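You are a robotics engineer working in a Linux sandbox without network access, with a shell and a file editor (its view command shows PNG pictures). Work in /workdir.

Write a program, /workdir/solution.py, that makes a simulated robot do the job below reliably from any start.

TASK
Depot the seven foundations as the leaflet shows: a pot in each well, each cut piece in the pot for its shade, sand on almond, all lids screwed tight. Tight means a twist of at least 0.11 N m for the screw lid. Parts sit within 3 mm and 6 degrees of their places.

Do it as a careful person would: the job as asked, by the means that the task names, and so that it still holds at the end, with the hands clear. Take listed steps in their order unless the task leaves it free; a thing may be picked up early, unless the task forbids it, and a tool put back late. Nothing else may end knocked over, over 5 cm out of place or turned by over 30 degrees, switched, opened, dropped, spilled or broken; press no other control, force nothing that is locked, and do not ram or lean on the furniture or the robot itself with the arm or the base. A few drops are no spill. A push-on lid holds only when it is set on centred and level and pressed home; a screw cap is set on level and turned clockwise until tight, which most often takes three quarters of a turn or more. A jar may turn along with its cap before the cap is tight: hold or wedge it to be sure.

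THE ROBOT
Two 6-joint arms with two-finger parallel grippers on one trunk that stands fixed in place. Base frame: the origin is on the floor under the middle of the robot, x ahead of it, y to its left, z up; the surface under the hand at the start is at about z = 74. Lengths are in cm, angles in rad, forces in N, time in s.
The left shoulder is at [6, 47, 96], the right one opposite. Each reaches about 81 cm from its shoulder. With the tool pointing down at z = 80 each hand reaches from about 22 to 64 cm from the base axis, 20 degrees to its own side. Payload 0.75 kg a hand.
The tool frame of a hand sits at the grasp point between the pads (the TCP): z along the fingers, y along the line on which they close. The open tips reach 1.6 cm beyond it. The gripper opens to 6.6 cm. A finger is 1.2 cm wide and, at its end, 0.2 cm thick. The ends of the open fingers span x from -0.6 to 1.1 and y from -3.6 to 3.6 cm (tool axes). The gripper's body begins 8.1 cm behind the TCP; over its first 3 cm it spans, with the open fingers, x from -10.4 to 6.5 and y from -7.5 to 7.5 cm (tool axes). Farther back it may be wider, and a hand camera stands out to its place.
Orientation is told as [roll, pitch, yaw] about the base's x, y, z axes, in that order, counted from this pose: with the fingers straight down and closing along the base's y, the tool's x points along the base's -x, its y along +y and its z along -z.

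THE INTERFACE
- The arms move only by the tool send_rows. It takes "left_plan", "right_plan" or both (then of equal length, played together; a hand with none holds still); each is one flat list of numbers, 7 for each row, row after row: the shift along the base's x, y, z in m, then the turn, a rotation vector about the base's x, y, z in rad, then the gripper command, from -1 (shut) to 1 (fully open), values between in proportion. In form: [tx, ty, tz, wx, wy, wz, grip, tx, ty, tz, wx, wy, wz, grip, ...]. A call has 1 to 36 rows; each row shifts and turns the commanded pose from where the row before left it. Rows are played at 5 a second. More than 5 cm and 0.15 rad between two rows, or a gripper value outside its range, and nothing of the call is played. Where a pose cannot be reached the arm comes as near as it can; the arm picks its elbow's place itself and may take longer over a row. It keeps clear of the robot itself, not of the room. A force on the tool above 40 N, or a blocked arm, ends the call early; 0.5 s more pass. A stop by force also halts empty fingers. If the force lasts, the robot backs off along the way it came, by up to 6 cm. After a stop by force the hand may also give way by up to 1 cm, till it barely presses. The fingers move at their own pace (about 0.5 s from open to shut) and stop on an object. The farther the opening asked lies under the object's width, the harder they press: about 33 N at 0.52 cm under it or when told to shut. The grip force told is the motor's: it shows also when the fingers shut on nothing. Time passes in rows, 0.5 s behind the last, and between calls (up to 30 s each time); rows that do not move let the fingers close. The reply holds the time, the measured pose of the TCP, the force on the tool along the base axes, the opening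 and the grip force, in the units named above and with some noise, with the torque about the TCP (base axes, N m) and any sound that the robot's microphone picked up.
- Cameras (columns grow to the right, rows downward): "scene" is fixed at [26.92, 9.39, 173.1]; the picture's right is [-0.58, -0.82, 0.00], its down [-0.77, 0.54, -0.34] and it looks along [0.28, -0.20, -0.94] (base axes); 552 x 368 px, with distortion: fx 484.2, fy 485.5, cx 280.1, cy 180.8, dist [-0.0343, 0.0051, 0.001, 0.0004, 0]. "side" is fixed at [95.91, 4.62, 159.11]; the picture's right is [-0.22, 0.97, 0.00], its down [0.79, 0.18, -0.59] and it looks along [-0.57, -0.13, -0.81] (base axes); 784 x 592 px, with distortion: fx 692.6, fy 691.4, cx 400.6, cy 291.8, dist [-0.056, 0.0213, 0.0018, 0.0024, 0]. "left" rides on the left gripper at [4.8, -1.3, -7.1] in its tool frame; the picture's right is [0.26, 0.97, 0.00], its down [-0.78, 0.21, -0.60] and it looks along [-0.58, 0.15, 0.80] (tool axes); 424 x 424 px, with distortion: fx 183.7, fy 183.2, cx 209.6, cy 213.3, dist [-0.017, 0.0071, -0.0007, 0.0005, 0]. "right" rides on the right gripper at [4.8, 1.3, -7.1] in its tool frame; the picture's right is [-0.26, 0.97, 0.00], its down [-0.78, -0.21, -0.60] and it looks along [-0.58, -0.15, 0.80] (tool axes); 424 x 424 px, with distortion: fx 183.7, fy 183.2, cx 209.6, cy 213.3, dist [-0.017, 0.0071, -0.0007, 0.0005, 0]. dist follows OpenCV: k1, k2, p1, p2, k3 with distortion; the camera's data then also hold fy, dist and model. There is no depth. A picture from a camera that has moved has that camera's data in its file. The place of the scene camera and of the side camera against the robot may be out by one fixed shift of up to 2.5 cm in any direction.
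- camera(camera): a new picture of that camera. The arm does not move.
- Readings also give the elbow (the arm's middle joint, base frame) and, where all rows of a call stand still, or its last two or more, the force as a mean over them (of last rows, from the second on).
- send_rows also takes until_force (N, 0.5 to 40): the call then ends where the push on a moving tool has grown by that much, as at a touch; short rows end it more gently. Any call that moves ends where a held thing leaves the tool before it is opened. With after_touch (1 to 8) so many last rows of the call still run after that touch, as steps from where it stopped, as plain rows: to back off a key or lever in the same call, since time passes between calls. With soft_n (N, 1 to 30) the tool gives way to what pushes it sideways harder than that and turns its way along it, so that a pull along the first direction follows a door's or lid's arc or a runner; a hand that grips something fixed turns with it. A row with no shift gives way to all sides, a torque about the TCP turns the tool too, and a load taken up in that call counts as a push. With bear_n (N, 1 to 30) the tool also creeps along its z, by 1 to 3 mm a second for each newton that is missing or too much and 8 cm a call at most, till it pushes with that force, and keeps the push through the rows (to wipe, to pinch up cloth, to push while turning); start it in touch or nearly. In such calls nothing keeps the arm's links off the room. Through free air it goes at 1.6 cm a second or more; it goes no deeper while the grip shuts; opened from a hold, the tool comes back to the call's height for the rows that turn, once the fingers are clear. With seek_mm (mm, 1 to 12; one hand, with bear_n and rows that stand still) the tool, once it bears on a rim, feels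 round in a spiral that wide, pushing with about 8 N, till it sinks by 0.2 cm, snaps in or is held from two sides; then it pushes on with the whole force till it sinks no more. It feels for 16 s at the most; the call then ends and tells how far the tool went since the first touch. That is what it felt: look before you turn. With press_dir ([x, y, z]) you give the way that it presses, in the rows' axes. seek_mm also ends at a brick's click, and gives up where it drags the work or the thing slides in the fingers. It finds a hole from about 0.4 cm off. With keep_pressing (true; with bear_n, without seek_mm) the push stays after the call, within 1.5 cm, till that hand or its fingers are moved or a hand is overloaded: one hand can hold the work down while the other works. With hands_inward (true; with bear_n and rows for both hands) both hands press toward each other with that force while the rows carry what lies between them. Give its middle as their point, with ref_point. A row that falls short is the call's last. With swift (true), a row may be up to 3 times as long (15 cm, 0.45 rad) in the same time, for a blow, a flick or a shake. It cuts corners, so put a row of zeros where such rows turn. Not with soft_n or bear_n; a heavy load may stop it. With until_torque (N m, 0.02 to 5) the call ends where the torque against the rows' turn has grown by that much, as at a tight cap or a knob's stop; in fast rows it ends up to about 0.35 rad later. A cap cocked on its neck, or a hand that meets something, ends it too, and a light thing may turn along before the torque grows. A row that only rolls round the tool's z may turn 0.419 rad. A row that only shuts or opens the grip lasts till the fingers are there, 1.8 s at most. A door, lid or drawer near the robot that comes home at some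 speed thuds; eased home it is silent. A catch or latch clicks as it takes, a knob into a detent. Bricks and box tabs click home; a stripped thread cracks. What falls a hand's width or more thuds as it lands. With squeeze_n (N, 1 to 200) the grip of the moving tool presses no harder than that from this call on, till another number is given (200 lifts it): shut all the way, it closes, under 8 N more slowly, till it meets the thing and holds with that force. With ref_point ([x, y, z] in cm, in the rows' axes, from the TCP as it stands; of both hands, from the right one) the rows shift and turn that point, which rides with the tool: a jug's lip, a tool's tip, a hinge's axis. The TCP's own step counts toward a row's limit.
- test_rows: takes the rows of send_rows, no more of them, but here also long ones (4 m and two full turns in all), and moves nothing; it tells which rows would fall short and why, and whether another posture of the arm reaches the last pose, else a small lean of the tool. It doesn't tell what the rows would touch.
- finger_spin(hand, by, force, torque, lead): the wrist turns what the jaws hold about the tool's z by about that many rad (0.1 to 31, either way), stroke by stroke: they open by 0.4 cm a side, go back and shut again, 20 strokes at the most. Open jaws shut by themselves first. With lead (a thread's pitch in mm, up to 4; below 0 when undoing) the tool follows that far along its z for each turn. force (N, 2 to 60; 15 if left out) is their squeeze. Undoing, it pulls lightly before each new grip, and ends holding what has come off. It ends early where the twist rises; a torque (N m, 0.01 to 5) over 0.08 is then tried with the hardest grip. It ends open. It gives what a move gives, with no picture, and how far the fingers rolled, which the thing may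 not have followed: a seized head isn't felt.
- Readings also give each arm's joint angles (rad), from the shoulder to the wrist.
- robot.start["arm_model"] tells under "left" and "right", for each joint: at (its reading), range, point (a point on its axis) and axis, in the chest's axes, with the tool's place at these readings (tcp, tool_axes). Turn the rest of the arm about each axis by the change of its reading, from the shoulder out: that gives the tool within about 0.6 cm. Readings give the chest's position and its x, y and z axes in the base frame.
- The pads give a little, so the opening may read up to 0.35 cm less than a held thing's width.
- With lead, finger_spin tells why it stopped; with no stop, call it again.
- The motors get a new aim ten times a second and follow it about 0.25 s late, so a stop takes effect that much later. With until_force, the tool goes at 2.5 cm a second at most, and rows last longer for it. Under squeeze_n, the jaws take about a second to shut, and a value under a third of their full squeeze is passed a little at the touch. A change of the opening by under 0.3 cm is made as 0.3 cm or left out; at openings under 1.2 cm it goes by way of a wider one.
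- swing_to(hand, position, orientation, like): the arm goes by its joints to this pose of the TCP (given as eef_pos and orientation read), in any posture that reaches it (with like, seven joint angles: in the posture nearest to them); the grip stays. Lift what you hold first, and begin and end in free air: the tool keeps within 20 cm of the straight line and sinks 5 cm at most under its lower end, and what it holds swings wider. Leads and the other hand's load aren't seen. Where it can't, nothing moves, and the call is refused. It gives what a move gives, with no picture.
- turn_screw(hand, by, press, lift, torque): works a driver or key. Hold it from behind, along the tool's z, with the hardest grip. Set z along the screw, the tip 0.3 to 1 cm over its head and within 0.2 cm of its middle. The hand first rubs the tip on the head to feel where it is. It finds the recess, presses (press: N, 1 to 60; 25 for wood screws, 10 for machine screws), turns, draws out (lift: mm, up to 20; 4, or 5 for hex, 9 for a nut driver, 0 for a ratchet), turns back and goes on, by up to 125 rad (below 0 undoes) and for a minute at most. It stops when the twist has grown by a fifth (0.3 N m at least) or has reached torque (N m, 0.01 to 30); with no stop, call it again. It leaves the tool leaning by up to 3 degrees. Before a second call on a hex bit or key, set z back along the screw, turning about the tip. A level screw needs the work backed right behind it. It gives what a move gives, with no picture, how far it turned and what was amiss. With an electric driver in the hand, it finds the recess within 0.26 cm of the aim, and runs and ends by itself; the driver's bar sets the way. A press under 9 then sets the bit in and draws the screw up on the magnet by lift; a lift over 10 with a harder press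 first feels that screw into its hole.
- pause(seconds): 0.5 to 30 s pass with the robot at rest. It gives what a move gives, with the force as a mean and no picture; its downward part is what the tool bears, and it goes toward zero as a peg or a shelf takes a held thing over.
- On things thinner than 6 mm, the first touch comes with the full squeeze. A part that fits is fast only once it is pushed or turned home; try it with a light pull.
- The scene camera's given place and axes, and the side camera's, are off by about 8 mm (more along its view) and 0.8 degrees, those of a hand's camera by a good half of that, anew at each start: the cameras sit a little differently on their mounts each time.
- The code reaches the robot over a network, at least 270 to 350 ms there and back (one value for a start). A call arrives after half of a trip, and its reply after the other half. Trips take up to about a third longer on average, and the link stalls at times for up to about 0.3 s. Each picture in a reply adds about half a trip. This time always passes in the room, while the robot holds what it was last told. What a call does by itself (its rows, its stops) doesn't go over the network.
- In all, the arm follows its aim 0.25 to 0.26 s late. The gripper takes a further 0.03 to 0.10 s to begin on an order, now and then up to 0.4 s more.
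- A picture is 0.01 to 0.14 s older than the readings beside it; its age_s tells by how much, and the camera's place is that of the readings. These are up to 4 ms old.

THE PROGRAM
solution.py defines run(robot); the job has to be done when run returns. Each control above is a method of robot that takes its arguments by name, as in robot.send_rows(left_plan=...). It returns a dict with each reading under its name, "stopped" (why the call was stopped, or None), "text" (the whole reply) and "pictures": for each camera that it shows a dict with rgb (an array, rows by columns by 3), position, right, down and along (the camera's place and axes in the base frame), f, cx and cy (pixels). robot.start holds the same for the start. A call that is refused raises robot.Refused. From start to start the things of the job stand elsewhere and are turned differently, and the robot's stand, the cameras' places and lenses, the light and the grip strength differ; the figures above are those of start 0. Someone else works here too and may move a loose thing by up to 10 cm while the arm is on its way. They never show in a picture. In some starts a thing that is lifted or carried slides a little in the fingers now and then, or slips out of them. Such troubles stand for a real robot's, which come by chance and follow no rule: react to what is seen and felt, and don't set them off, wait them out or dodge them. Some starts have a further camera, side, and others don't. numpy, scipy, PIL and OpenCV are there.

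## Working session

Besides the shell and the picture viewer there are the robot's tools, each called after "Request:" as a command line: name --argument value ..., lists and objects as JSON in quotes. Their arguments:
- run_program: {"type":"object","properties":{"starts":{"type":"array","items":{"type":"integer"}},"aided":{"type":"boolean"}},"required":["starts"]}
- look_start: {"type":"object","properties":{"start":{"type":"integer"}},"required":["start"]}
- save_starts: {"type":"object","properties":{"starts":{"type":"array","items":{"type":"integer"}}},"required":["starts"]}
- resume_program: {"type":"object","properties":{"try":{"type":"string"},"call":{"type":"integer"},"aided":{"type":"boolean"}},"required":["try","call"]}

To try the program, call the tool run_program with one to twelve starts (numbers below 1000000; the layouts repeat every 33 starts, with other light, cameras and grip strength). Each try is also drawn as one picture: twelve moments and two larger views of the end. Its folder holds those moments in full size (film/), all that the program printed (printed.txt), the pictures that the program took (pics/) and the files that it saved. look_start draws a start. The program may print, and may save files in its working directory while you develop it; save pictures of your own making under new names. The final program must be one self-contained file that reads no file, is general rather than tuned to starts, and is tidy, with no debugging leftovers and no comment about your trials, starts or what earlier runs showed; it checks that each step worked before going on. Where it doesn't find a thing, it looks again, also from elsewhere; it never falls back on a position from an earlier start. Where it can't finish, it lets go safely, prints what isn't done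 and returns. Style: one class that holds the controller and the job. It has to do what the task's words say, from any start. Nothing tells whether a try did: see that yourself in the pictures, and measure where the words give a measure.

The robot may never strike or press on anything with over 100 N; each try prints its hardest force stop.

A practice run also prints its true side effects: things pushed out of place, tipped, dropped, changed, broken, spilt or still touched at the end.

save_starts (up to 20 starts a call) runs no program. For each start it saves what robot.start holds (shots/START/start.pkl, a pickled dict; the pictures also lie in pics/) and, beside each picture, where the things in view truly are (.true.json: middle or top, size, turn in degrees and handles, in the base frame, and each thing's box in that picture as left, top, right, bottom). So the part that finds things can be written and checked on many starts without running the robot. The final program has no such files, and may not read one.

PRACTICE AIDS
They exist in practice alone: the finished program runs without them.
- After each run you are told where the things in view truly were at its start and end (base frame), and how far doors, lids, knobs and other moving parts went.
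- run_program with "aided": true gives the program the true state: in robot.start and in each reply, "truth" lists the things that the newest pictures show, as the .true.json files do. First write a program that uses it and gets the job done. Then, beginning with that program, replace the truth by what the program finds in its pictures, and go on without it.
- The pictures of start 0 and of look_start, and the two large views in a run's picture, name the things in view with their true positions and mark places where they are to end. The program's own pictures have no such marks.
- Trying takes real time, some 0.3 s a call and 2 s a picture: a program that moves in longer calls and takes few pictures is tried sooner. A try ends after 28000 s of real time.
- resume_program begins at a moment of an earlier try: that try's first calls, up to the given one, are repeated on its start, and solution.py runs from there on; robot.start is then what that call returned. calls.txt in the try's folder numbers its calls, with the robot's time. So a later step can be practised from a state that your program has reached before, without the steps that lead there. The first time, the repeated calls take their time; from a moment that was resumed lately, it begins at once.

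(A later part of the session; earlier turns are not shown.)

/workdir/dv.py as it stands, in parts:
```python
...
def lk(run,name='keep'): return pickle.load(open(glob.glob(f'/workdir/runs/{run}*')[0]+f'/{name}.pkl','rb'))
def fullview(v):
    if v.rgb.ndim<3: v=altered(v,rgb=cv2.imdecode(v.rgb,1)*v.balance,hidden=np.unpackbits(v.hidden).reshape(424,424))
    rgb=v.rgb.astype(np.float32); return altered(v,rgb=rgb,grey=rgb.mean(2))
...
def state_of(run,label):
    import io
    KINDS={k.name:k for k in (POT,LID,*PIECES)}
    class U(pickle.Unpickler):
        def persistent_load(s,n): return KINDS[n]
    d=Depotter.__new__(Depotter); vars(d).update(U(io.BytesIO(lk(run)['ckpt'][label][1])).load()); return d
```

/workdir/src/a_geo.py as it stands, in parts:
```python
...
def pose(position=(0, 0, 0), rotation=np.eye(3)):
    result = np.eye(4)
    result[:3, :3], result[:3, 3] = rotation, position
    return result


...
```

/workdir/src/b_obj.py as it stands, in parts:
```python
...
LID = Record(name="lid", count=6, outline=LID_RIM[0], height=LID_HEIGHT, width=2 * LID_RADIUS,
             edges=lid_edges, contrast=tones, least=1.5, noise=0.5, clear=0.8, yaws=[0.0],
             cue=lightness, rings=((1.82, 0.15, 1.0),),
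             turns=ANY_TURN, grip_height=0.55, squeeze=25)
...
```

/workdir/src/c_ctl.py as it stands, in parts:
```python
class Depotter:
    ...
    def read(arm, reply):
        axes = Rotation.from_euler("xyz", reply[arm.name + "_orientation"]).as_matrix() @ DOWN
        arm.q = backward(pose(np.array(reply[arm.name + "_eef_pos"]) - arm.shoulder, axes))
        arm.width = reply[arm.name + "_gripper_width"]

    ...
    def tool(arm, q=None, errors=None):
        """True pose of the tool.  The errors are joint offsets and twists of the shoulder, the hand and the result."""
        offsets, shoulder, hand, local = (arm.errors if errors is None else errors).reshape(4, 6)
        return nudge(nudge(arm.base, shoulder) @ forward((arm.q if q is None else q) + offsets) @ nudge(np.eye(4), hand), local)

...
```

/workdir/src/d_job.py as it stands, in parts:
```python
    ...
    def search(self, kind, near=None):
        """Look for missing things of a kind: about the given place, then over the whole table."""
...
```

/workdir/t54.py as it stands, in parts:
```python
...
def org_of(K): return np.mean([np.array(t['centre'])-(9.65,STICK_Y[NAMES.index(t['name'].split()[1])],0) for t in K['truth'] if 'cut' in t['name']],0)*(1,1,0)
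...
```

```bash
cd /workdir; cat > t107.py <<'E'
import re,glob,sys,numpy as np
def vec(s): return np.array([float(x) for x in s.split()])
for d in sorted(sum((glob.glob('runs/%s*'%r) for r in sys.argv[1:]),[])):
    L=open(d+'/out.txt').read().split('\n')
    for i,l in enumerate(L):
        if not l.startswith('   hover') or 'let go' not in L[i+1]: continue
        h=vec(re.search(r'\[(.*?)\]',l)[1]); lg=vec(re.search(r'\[(.*?)\]',L[i+1])[1]); r=vec(re.search(r'\[(.*?)\]',L[i+2])[1])
        u0=vec(re.search(r'\[(.*?)\]',[x for x in L[:i] if x.startswith('   under')][-1])[1]); u1=vec(re.search(r'\[(.*?)\]',L[i+3])[1])
        rel=h[:2]-u0; mv=u1-r[:2]
        print(d[-3:],l.split()[-1],'rel',(rel*10).round(1),'z %.1f'%(h[2]*10),'lg',(lg[:3]*10).round(1),'|rel+lg| %.1f'%np.linalg.norm((rel+lg[:2])*10),'tilt %.0f'%np.degrees(np.linalg.norm(h[3:5])),'moved',(mv*10).round(1),'%.1f'%np.linalg.norm(mv*10),L[i+2].split('TRUE')[-1])
E
python t107.py 034 035 | sort -k1,1 -s | awk '{print}' | cut -c1-130
```

```text
141 621 rel [-0.3  0.3] z -1.3 lg [0.2 0.8 0.2] |rel+lg| 1.1 tilt 1 moved [0.1 0.2] 0.2  1,0
141 733 rel [-0.1  0.1] z -0.9 lg [-0.1  0.6 -0.2] |rel+lg| 0.7 tilt 1 moved [0.2 0.6] 0.6  1,0
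141 798 rel [-0.2 -0.3] z -0.9 lg [-0.8  1.2  0.1] |rel+lg| 1.3 tilt 0 moved [-0.7 -0.6] 0.9  -1,-2
141 961 rel [ 0.4 -0.3] z -0.9 lg [-0.2  0.8  0.2] |rel+lg| 0.5 tilt 0 moved [-0.3 -0.2] 0.4  0,1
141 1046 rel [-0.1  0.3] z -0.8 lg [ 0.1 -0.3  0. ] |rel+lg| 0.0 tilt 1 moved [-0.1 -0.1] 0.1  1,1
141 1148 rel [ 0.1 -0.2] z -0.8 lg [-0.1 -0.3 -0.1] |rel+lg| 0.5 tilt 1 moved [-0.3 -2.1] 2.1  0,-1
141 1178 rel [0.2 0.2] z -1.2 lg [0.2 0.4 0.2] |rel+lg| 0.7 tilt 1 moved [-0.2 -0.2] 0.3  0,-1
141 1266 rel [-0.4  0. ] z -1.1 lg [0.5 0.4 0.4] |rel+lg| 0.4 tilt 0 moved [-0.4 -0.2] 0.4  -1,-1
141 1305 rel [0.6 0.1] z -0.9 lg [-0.  -0.1 -0.1] |rel+lg| 0.6 tilt 1 moved [-0.1 -1.3] 1.3  1,-1/0,-1
141 1390 rel [0.2 0.4] z -1.0 lg [-0.6 -1.5 -0.5] |rel+lg| 1.2 tilt 0 moved [-1.  -0.4] 1.1  0,0/-1,0
149 507 rel [0.1 0.3] z -0.8 lg [-0.6 -0.2 -0.4] |rel+lg| 0.5 tilt 0 moved [-0.3  1.3] 1.3  0,1
149 660 rel [0.4 0.1] z -0.9 lg [-0.4 -0.   0.1] |rel+lg| 0.1 tilt 0 moved [0.1 0.6] 0.6  0,0
149 800 rel [-0.4 -0.3] z -0.8 lg [-0.1 -1.1 -0.4] |rel+lg| 1.5 tilt 0 moved [0.4 0.3] 0.5  -1,-1
149 969 rel [-0.2  0. ] z -0.9 lg [-0.1 -0.1 -0.1] |rel+lg| 0.3 tilt 0 moved [ 0.2 -0.1] 0.2  0,1
149 1123 rel [-0.1 -0.1] z -1.8 lg [ 0.9 -0.2  0.1] |rel+lg| 0.9 tilt 1 moved [-1.8 -0.3] 1.8  -2,1
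149 1267 rel [-0.2 -0.2] z -0.9 lg [-0.1 -0.5 -0.1] |rel+lg| 0.8 tilt 0 moved [ 0.4 -0.1] 0.4  1,0
149 1374 rel [-0.  0.] z -1.1 lg [-0.2 -0.   0.1] |rel+lg| 0.2 tilt 0 moved [ 0.  -1.1] 1.1  1,-1/0,-1
152 486 rel [-0.4  0.3] z -0.9 lg [ 0.3  0.4 -0. ] |rel+lg| 0.7 tilt 0 moved [-0.7  0.4] 0.8  -1,1
152 649 rel [-0.1  0. ] z -1.0 lg [0.1 0.2 0.2] |rel+lg| 0.2 tilt 1 moved [-0.1 -0.7] 0.7  0,0
152 819 rel [-0.3  0.1] z -0.9 lg [-0.7 -0.3 -0.4] |rel+lg| 1.0 tilt 1 moved [0.2 0. ] 0.2  0,0
152 1007 rel [-0.4 -0.2] z -1.0 lg [ 0.9 -0.6  0.7] |rel+lg| 0.9 tilt 1 moved [-0.  -0.1] 0.1  0,0
152 1142 rel [0.  0.5] z -0.8 lg [ 0.8 -1.1  0.2] |rel+lg| 1.0 tilt 0 moved [ 0.  -0.1] 0.1  0,1
152 1243 rel [0.3 0.4] z -1.0 lg [ 0.3 -0.4  0.2] |rel+lg| 0.6 tilt 0 moved [-0.3 -0.1] 0.3  -1,0/1,0
154 683 rel [ 0.2 -0.1] z -1.2 lg [-0.1  0.7  0.9] |rel+lg| 0.6 tilt 0 moved [-0.2 -0.5] 0.5  0,2
154 910 rel [-0.3 -0.3] z -1.2 lg [-0.  -1.1 -0.2] |rel+lg| 1.4 tilt 0 moved [ 0.1 -0.4] 0.4  -1,0
154 1059 rel [-0.5 -0.2] z -0.9 lg [1.2 1.3 0.9] |rel+lg| 1.3 tilt 0 moved [-0.2 -0.2] 0.3  0,0
154 1210 rel [ 0.2 -0.3] z -0.9 lg [-0.2  0.8  0.2] |rel+lg| 0.5 tilt 1 moved [ 0.2 -0.1] 0.2  0,0
154 1310 rel [-0.4  0. ] z -0.8 lg [-0.1 -0.3  0.4] |rel+lg| 0.6 tilt 0 moved [-1.2 -0.4] 1.3  -1,-1
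154 1412 rel [ 0.1 -0.1] z -1.2 lg [-0.2 -0.   0. ] |rel+lg| 0.1 tilt 0 moved [0.6 0.4] 0.7  0,1/-1,2
155 549 rel [-0.1 -0.3] z -0.9 lg [ 0.8 -0.2  0.3] |rel+lg| 0.9 tilt 0 moved [0.  0.3] 0.3  0,1
155 678 rel [-0.1 -0.3] z -1.0 lg [-1.   0.3 -0.2] |rel+lg| 1.1 tilt 1 moved [-0.1 -0.6] 0.6  0,1
155 811 rel [-0.2  0.1] z -0.9 lg [ 0.1 -1.2 -0.6] |rel+lg| 1.1 tilt 0 moved [-0.1 -1.3] 1.3  0,-2
155 949 rel [-0.3 -0.1] z -1.0 lg [0.8 0.4 0.3] |rel+lg| 0.6 tilt 1 moved [ 0.3 -0.1] 0.3  0,1
155 1111 rel [ 0.2 -0.1] z -1.2 lg [-0.3 -0.3 -0.2] |rel+lg| 0.4 tilt 0 moved [-0.2 -0.3] 0.4  0,0
155 1257 rel [0.1 0.3] z -1.0 lg [-0.9  0.3 -0.4] |rel+lg| 1.0 tilt 0 moved [ 0.  -0.3] 0.3  0,0
155 1451 rel [ 4.6 -1.4] z -1.3 lg [0.6 0.3 0. ] |rel+lg| 5.3 tilt 1 moved [-1.2 -1.2] 1.7  -4,0/-3,0
155 1548 rel [0.5 0. ] z -0.8 lg [-0.5 -0.5 -0.1] |rel+lg| 0.5 tilt 1 moved [0.2 2.5] 2.5  -2,0/-2,0
155 1624 rel [0.4 0.2] z -0.9 lg [ 0.4 -0.5  0.5] |rel+lg| 0.9 tilt 1 moved [ 2.4 -0.9] 2.6  -2,0/-2,0
156 508 rel [-0.5  0.2] z -1.0 lg [0.5 0.4 0.2] |rel+lg| 0.6 tilt 0 moved [-1.9 -1.5] 2.4  -
156 649 rel [0.2 0.1] z -0.8 lg [-0.6  1.4 -1. ] |rel+lg| 1.6 tilt 0 moved [0.3 0.6] 0.7  -
156 763 rel [0.  0.6] z -0.9 lg [-0.2 -0.4  0.7] |rel+lg| 0.3 tilt 0 moved [-2.3 -1.4] 2.7  -
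156 884 rel [-0.2  0.1] z -1.3 lg [-1.2 -0.4 -0.1] |rel+lg| 1.4 tilt 1 moved [-0.3 -0.3] 0.4  -
156 1022 rel [-0.5  0.3] z -0.8 lg [ 1.2 -0.8  0.6] |rel+lg| 0.9 tilt 1 moved [-1.3  0.3] 1.3  -
156 1124 rel [ 0.4 -0.3] z -0.8 lg [-0.4 -0.1 -0.3] |rel+lg| 0.4 tilt 1 moved [-0.3 -0.1] 0.3  -
156 1201 rel [-0.4  0.4] z -1.0 lg [ 0.1 -0.5 -0.1] |rel+lg| 0.3 tilt 1 moved [-1.2 -0.1] 1.2  -/-
164 472 rel [0.1 0.6] z -1.2 lg [ 0.4 -0.3  0.5] |rel+lg| 0.6 tilt 0 moved [-0.2  2.8] 2.8  0,2
164 573 rel [-0.4  0.4] z -1.1 lg [ 0.3 -0.2  0.2] |rel+lg| 0.2 tilt 0 moved [-0.4  1.8] 1.8  -1,2
164 682 rel [-0.2  0. ] z -0.8 lg [ 0.9 -0.6  0.2] |rel+lg| 0.9 tilt 1 moved [-0.3  0.2] 0.4  -1,-1
164 834 rel [-0.3 -0.1] z -1.0 lg [-0.1 -0.8 -0.5] |rel+lg| 1.0 tilt 0 moved [-0.2  0. ] 0.2  1,0
164 985 rel [-0.5  0.2] z -1.0 lg [-0.5 -1.  -0.5] |rel+lg| 1.3 tilt 0 moved [-0.3 -0.1] 0.3  0,0
164 1089 rel [-0.3  0. ] z -1.6 lg [ 0.2 -0.   0.4] |rel+lg| 0.1 tilt 1 moved [ 0.7 -0.2] 0.7  1,0
164 1222 rel [-0.1 -0.5] z -1.0 lg [0.2 0.1 0.2] |rel+lg| 0.4 tilt 0 moved [-0.1  0. ] 0.1  0,0
164 1324 rel [-0.1  0.2] z -0.9 lg [-1.  -0.5  0.5] |rel+lg| 1.1 tilt 0 moved [-0.6  0. ] 0.6  0,0/-2,1
```

```bash
cd /workdir; awk '/checkpoint pieces/{f=1} f{print} /screwed/{if(f) exit}' runs/035_start154/out.txt | grep -v "^   hold\|^   under" | cut -c1-100; grep -B6 -A6 "NO GRIP" runs/035_start149/out.txt | cut -c1-120; grep -B8 -A6 "LOST" runs/035_start152/out.txt | cut -c1-120
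```

```text
== checkpoint pieces 631
pick lid right -40 [-10.7   2.8  74.9] call 631
   sight 1.26 [-0.05 -0.08 -0.04] 97
   grip 3.6 22.5 [-0.06 -0.04 -0.01] 38.0
   feel 0.3 0.039 [-8.6, -6.8, 4.7]
   hover [-0.07 -0.07 -0.12 -0.    0.   -0.  ] tries 34 call 683
   let go [-0.01  0.07  0.09  0.01  0.    0.  ] 4.39 0.0
   rest 1.6 [-0.09 -0.01 -0.48  0.03  0.  ] TRUE 0,2
   strokes left 36 0.45 call 688
      lid 1.45 [-0.05  0.    0.05  0.01  0.01] TRUE 0,2
      0.90:0.01 [0.13 0.07 0.03] [-7.  5.  3.] 3.6
      release 18 [0.02 0.03 0.08]
      lid 1.37 [0.02 0.01 0.05 0.   0.02] TRUE 0,3
      1.80:0.07 [0.06 0.01 0.04] [-8.  6.  2.] 3.6
      release 6 [0.01 0.05 0.04]
      lid 1.4 [-0.01  0.02  0.09 -0.01  0.02] TRUE -1,3
      2.70:0.00 [ 0.13 -0.02 -0.05] [-9.  5.  3.] 3.6
      release 5 [ 0.04  0.02 -0.01]
      lid 1.38 [0.05 0.02 0.03 0.01 0.02] TRUE 0,3
      3.60:0.04 [ 0.15 -0.07  0.  ] [-10.   8.   5.] 3.58
      release 7 [0.02 0.03 0.01]
      lid 1.34 [-0.02  0.05  0.04  0.    0.02] TRUE -1,4
      4.50:0.06 [ 0.16 -0.08 -0.01] [-9.  7.  4.] 3.6
      release 10 [0.02 0.03 0.04]
      lid 1.31 [-0.02 -0.    0.05  0.    0.02] TRUE 0,4
      5.30:0.07 [ 0.18 -0.11  0.05] [-9.  9.  5.] 3.6
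      5.40:0.08 [ 0.2  -0.1   0.04] [-9.  8.  2.] 3.6
      release 18 [-0.01  0.03  0.09]
      lid 1.27 [ 0.   -0.01  0.05  0.    0.02] TRUE 0,4
      5.55:0.09 [ 0.08 -0.07 -0.02] [ 3. -6. -0.] 3.6
      5.70:0.08 [ 0.16 -0.08 -0.05] [ 4. -5.  0.] 3.6
      5.85:0.07 [ 0.16 -0.03 -0.01] [ 4. -4. -0.] 3.6
      6.00:0.01 [ 0.15  0.01 -0.01] [-10.   9.   6.] 3.6
      6.15:0.06 [ 0.16 -0.01 -0.02] [-9.  8.  4.] 3.6
      6.30:0.11 [ 0.15 -0.   -0.  ] [-10.   7.   4.] 3.6
      release 17 [0.03 0.04 0.09]
      lid 1.36 [ 0.09 -0.01  0.04  0.03 -0.02] TRUE -1,4
      6.45:0.21 [ 0.12  0.   -0.07] [  8. -10.  -3.] 3.6
      6.60:0.25 [ 0.1  -0.03 -0.06] [ 5. -6. -1.] 3.6
      release 14 [0.05 0.02 0.09]
   screwed 1.34 -0.02 True TRUE 0,4 call 856
      6.45:0.37 [ 0.02  0.08 -0.04] [8. 5. 0.] 3.6
      release 15 [ 0.03 -0.03  0.09]
   screwed 1.54 -0.11 True TRUE 0,1 call 1073
== checkpoint lid-3 1073
pick lid right -28 [ -3.2 -23.5  74.9] call 1073
   sight 1.13 [ 0.11 -0.02 -0.1 ] 53
   NO GRIP False 5.12 [-0.42 -0.16 -0.71]
pick lid right -28 [ -3.1 -23.5  74.8] call 1078
   sight 1.22 [-0.15  0.04  0.01] 36
   grip 3.6 22.1 [-0.04  0.03  0.02] 52.3
   hold 1.55 [-0.02 -0.02 -0.  ]
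   feel 0.3 -0.044 [-2.9, -0.2, 7.2]
   hold 1.47 [ 0.   -0.01 -0.  ]
pick pot left 0 [ 4.  28.8 74.6] call 89
   sight 1.23 [-0.06  0.18 -0.02] 23
   grip 3.56 9.7 [-0.06  0.02 -0.09] 49.6
   hold 1.11 [ 0.    0.06 -0.01]
   hold 1.66 [ 0.04 -0.04  0.03]
   let go [-0.05  0.07 -0.14  0.    0.   -0.  ] 4.27 0.0
pick pot right 0 [-12.4   4.5  74.8] call 106
   sight 0.44 [-0.34 -0.69 -0.02] 208
LOST pot  [-12.27   4.77  81.63] 6.48 call 109
search pot right
found pot [-8.1 10.6 74.8] 0 1.6 0.81
pick pot right 18 [-8.1 10.6 74.8] call 119
   sight 1.56 [-0.   -0.01 -0.04] 233
   grip 3.56 10.1 [ 0.04  0.02 -0.02] 56.0
   hold 1.1 [ 0.09  0.09 -0.06]
```

```bash
cd /workdir; grep -A22 "pick cocoa" runs/035_start154/out.txt | grep -v "^   hold" | cut -c1-130 | head -24; echo; awk '/call 1451/{exit} {a[NR]=$0} END{for(i=NR-48;i<=NR;i++) print a[i]}' runs/035_start155/out.txt | grep -v "^   hold" | cut -c1-60 | tr '\n' ';' | sed 's/   */ /g'; echo; python - <<'E'
from t54 import *
K=lk('035_start155'); E=[s for s in K['stat'] if s[1]=='ease' and 1335<s[0]<1452]
print(' '.join('%d/%d'%(round(10*(-1.4-10*s[3][2])),round(100*norm(s[3][:2]))) for s in E))
E
```

```text
pick cocoa piece right -49 [ 9.6 15.  81.1] call 184
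   sight 1.61 [-0.1  -0.15  0.34] 81
   grip 1.7 2.5 [-0.01  0.14 -0.08] 57.2
   at [ 0.   -0.05  0.83  0.01 -0.   -0.01] tries 9 call 208
   let go [-0.05 -0.07 -0.08 -0.    0.01 -0.  ] 2.52 0.1
   piece cocoa piece [0.91] [ 0.04  0.3  -0.  ] pot 0.63 [-0.02  0.01 -0.  ] TRUE 0,3
      touch -33 [0.22 0.2  0.55] [-2.8, -2.7, 9.6] shift [-0.04 -0.3  -0.  ]
      slid 9 [ 0.02 -0.06  0.09] [2.0, 3.7, 8.3] call 235
   piece cocoa piece [0.87] [0.02 0.28 0.  ] pot 0.58 [0.06 0.01 0.02] TRUE 0,3
      touch -33 [0.17 0.23 0.56] [-6.1, -4.4, 6.9] shift [-0.02 -0.28 -0.  ]
      slid 6 [0.11 0.04 0.17] [-7.7, -6.6, 8.8] call 261
   piece cocoa piece [0.91] [0.02 0.31 0.  ] pot 0.6 [0.06 0.01 0.03] TRUE 0,4
      touch -33 [0.21 0.18 0.56] [-4.0, -4.3, 9.3] shift [-0.02 -0.31 -0.  ]
      slid 7 [0.15 0.17 0.43] [-2.0, -1.4, 7.8] call 285
   piece cocoa piece [0.93] [-0.01  0.26  0.  ] pot 0.66 [ 0.06 -0.05  0.02] TRUE -1,3
      touch -33 [0.15 0.3  0.5 ] [-7.8, -6.8, 7.5] shift [ 0.01 -0.26 -0.  ]
      slid 7 [0.1  0.19 0.34] [-4.6, -1.9, 5.7] call 314
   piece cocoa piece [0.91] [-0.02  0.21  0.  ] pot 0.63 [ 0.07 -0.01  0.03] TRUE -1,3
pick chestnut piece right -43 [ 9.6 10.  81.1] call 323
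   sight 1.4 [ 0.01 -0.15  0.29] 112
   grip 1.68 3.9 [-0.06 -0.09 -0.09] 55.7

 6.05:0.07 [ 0.09 0.08 -0.03] [ 5. 5. -2.] 3.6; 6.20:0.12 [ 0.1 0.07 -0.03] [ 3. 2. -4.] 3.6; 6.35:0.19 [ 0.1 0.06 -0.05] [ 8. 6. -2.] 3.6; 6.50:0.26 [ 0.03 0.07 -0.08] [ 9. 7. -3.] 3.6; release 20 [-0. 0.04 0.12]; screwed 1.54 -0.12 True TRUE 0,0 call 1321;== checkpoint lid-9 1321;pick lid right -28 [ -5.3 -36.1 74.2] call 1321; sight 1.63 [ 0.09 -0.1 -0.21] 14; grip 3.6 22.2 [-0. -0. 0.07] 47.8; feel 0.5 -0.155 [-1.5, 1.0, 7.8]; under 1.0 28 [-0.25 0.02]; under 0.93 27 [-0.24 0.02]; under 0.93 27 [-0.22 -0.02]; under 0.97 28 [-0.22 0.03]; under 0.9 26 [-0.19 0.01]; under 0.79 23 [-0.19 0.01]; under 1.0 29 [-0.15 0.04]; under 0.93 28 [-0.27 -0. ]; under 0.93 28 [-0.28 -0.01]; under 1.0 30 [-0.3 0.01]; under 0.94 29 [-0.31 0.03]; under 0.91 29 [-0.29 0.04]; under 0.41 12 [-0.32 0.25]; under 0.94 30 [-0.51 0.2 ]; under 0.94 30 [-0.44 0.2 ]; under 0.94 31 [-0.43 0.16]; under 0.94 30 [-0.42 0.13]; under 0.94 30 [-0.47 0.12];;
34/10 21/5 15/4 14/4 12/2 10/2 7/4 5/5 3/5 2/5 2/5 4/4 2/5 2/6 1/6 1/6 2/4 1/4 1/2 1/2 -2/3 -2/2 -2/1 -2/1 -3/2 -3/2 0/6 -1/6 -1/6 -1/2 -4/2 -7/5 -8/7 -9/7 -9/7 -8/9 -8/9 -7/9 -8/8 -7/7 -5/6 -6/7 -7/7 -7/7 -8/8 -9/6 -9/6 -9/21 -7/23 -6/23 -5/23 -3/24 -3/14 -2/13 5/4 6/1 5/1 3/2 1/2 0/30 -5/26 -4/26 -9/22 -14/14 -14/12 -17/21 -4/19 -4/19 -3/19 -2/16 -2/16 1/12 2/12 3/12 3/12 10/8 10/8 8/7 6/6 10/4 10/3 9/4 7/3 6/3 5/3 4/4 3/2 2/2 2/2 3/1 1/1 0/1 -1/0 -3/3 -5/3 -6/4 -7/2 -8/2 -13/2
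```

```bash
cd /workdir; python - <<'E'
from t54 import *
K=lk('035_start149'); org=org_of(K); N=[x for x in K['notes'] if 1070<x[4]<1085]; L=lk('035_start149','log')
for x in N: print(x[0],x[4],x[1].tool[:3,3],np.degrees(np.arctan2(x[1].tool[1,1],x[1].tool[0,1])).round(),x[1].tool[:3,2])
for t in N[0][1].truth:
    if 'lid' in t['name']: print(t['name'],np.array(t['centre'])-org,t['tilt'])
for n in range(1073,1080):
    nm,kw,r=L[n]
    if nm=='send_rows': print(n+1,r['right_eef_pos'],r['right_ft_force'],r['right_gripper_width'],r['stopped'])
D=state_of('035_start149','lid-3')
for t in D.things:
    if t.kind is LID: print(t.pose[:3,3],t.loose)
ims=[np.clip(fullview(x[1]).rgb,0,255).astype(np.uint8)[...,::-1] for x in N if x[0]=='sight']
cv2.imwrite('v/a.png',np.hstack(ims))
E
```

```text
rest 1073 [ 0.13 -3.09 81.31] 132.0 [ 0.08  0.07 -0.99]
sight 1075 [ -2.51 -23.1   78.99] 120.0 [-0.4  -0.24 -0.88]
sight 1080 [ -2.48 -23.51  79.04] 90.0 [-0.47 -0.   -0.88]
screw lid [-0.05 -3.2  77.5 ] 0
screw lid [  2.05 -24.3   75.3 ] 0
screw lid [ -3.15 -23.6   75.3 ] 0
1074 [45.4, -28.89, 78.95] [0.4, -0.5, 2.5] 6.6 None
1076 [46.03, -28.73, 77.41] [-7.3, -3.8, 9.7] 5.12 None
1077 [46.04, -28.72, 77.42] [-0.7, -0.3, 2.7] 5.8 None
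1078 [46.03, -28.66, 81.18] [2.7, 1.0, -3.8] 5.8 None
1079 [45.51, -29.3, 78.85] [0.1, 0.6, 2.2] 6.6 None
[-0.02  9.45 76.96] False
[ 0.02 15.8  76.96] False
[ 0.04  3.16 76.96] False
[ -3.17 -23.5   74.88] True
[  2.03 -24.2   74.88] True
[ 0.02 -3.08 76.96] False
```

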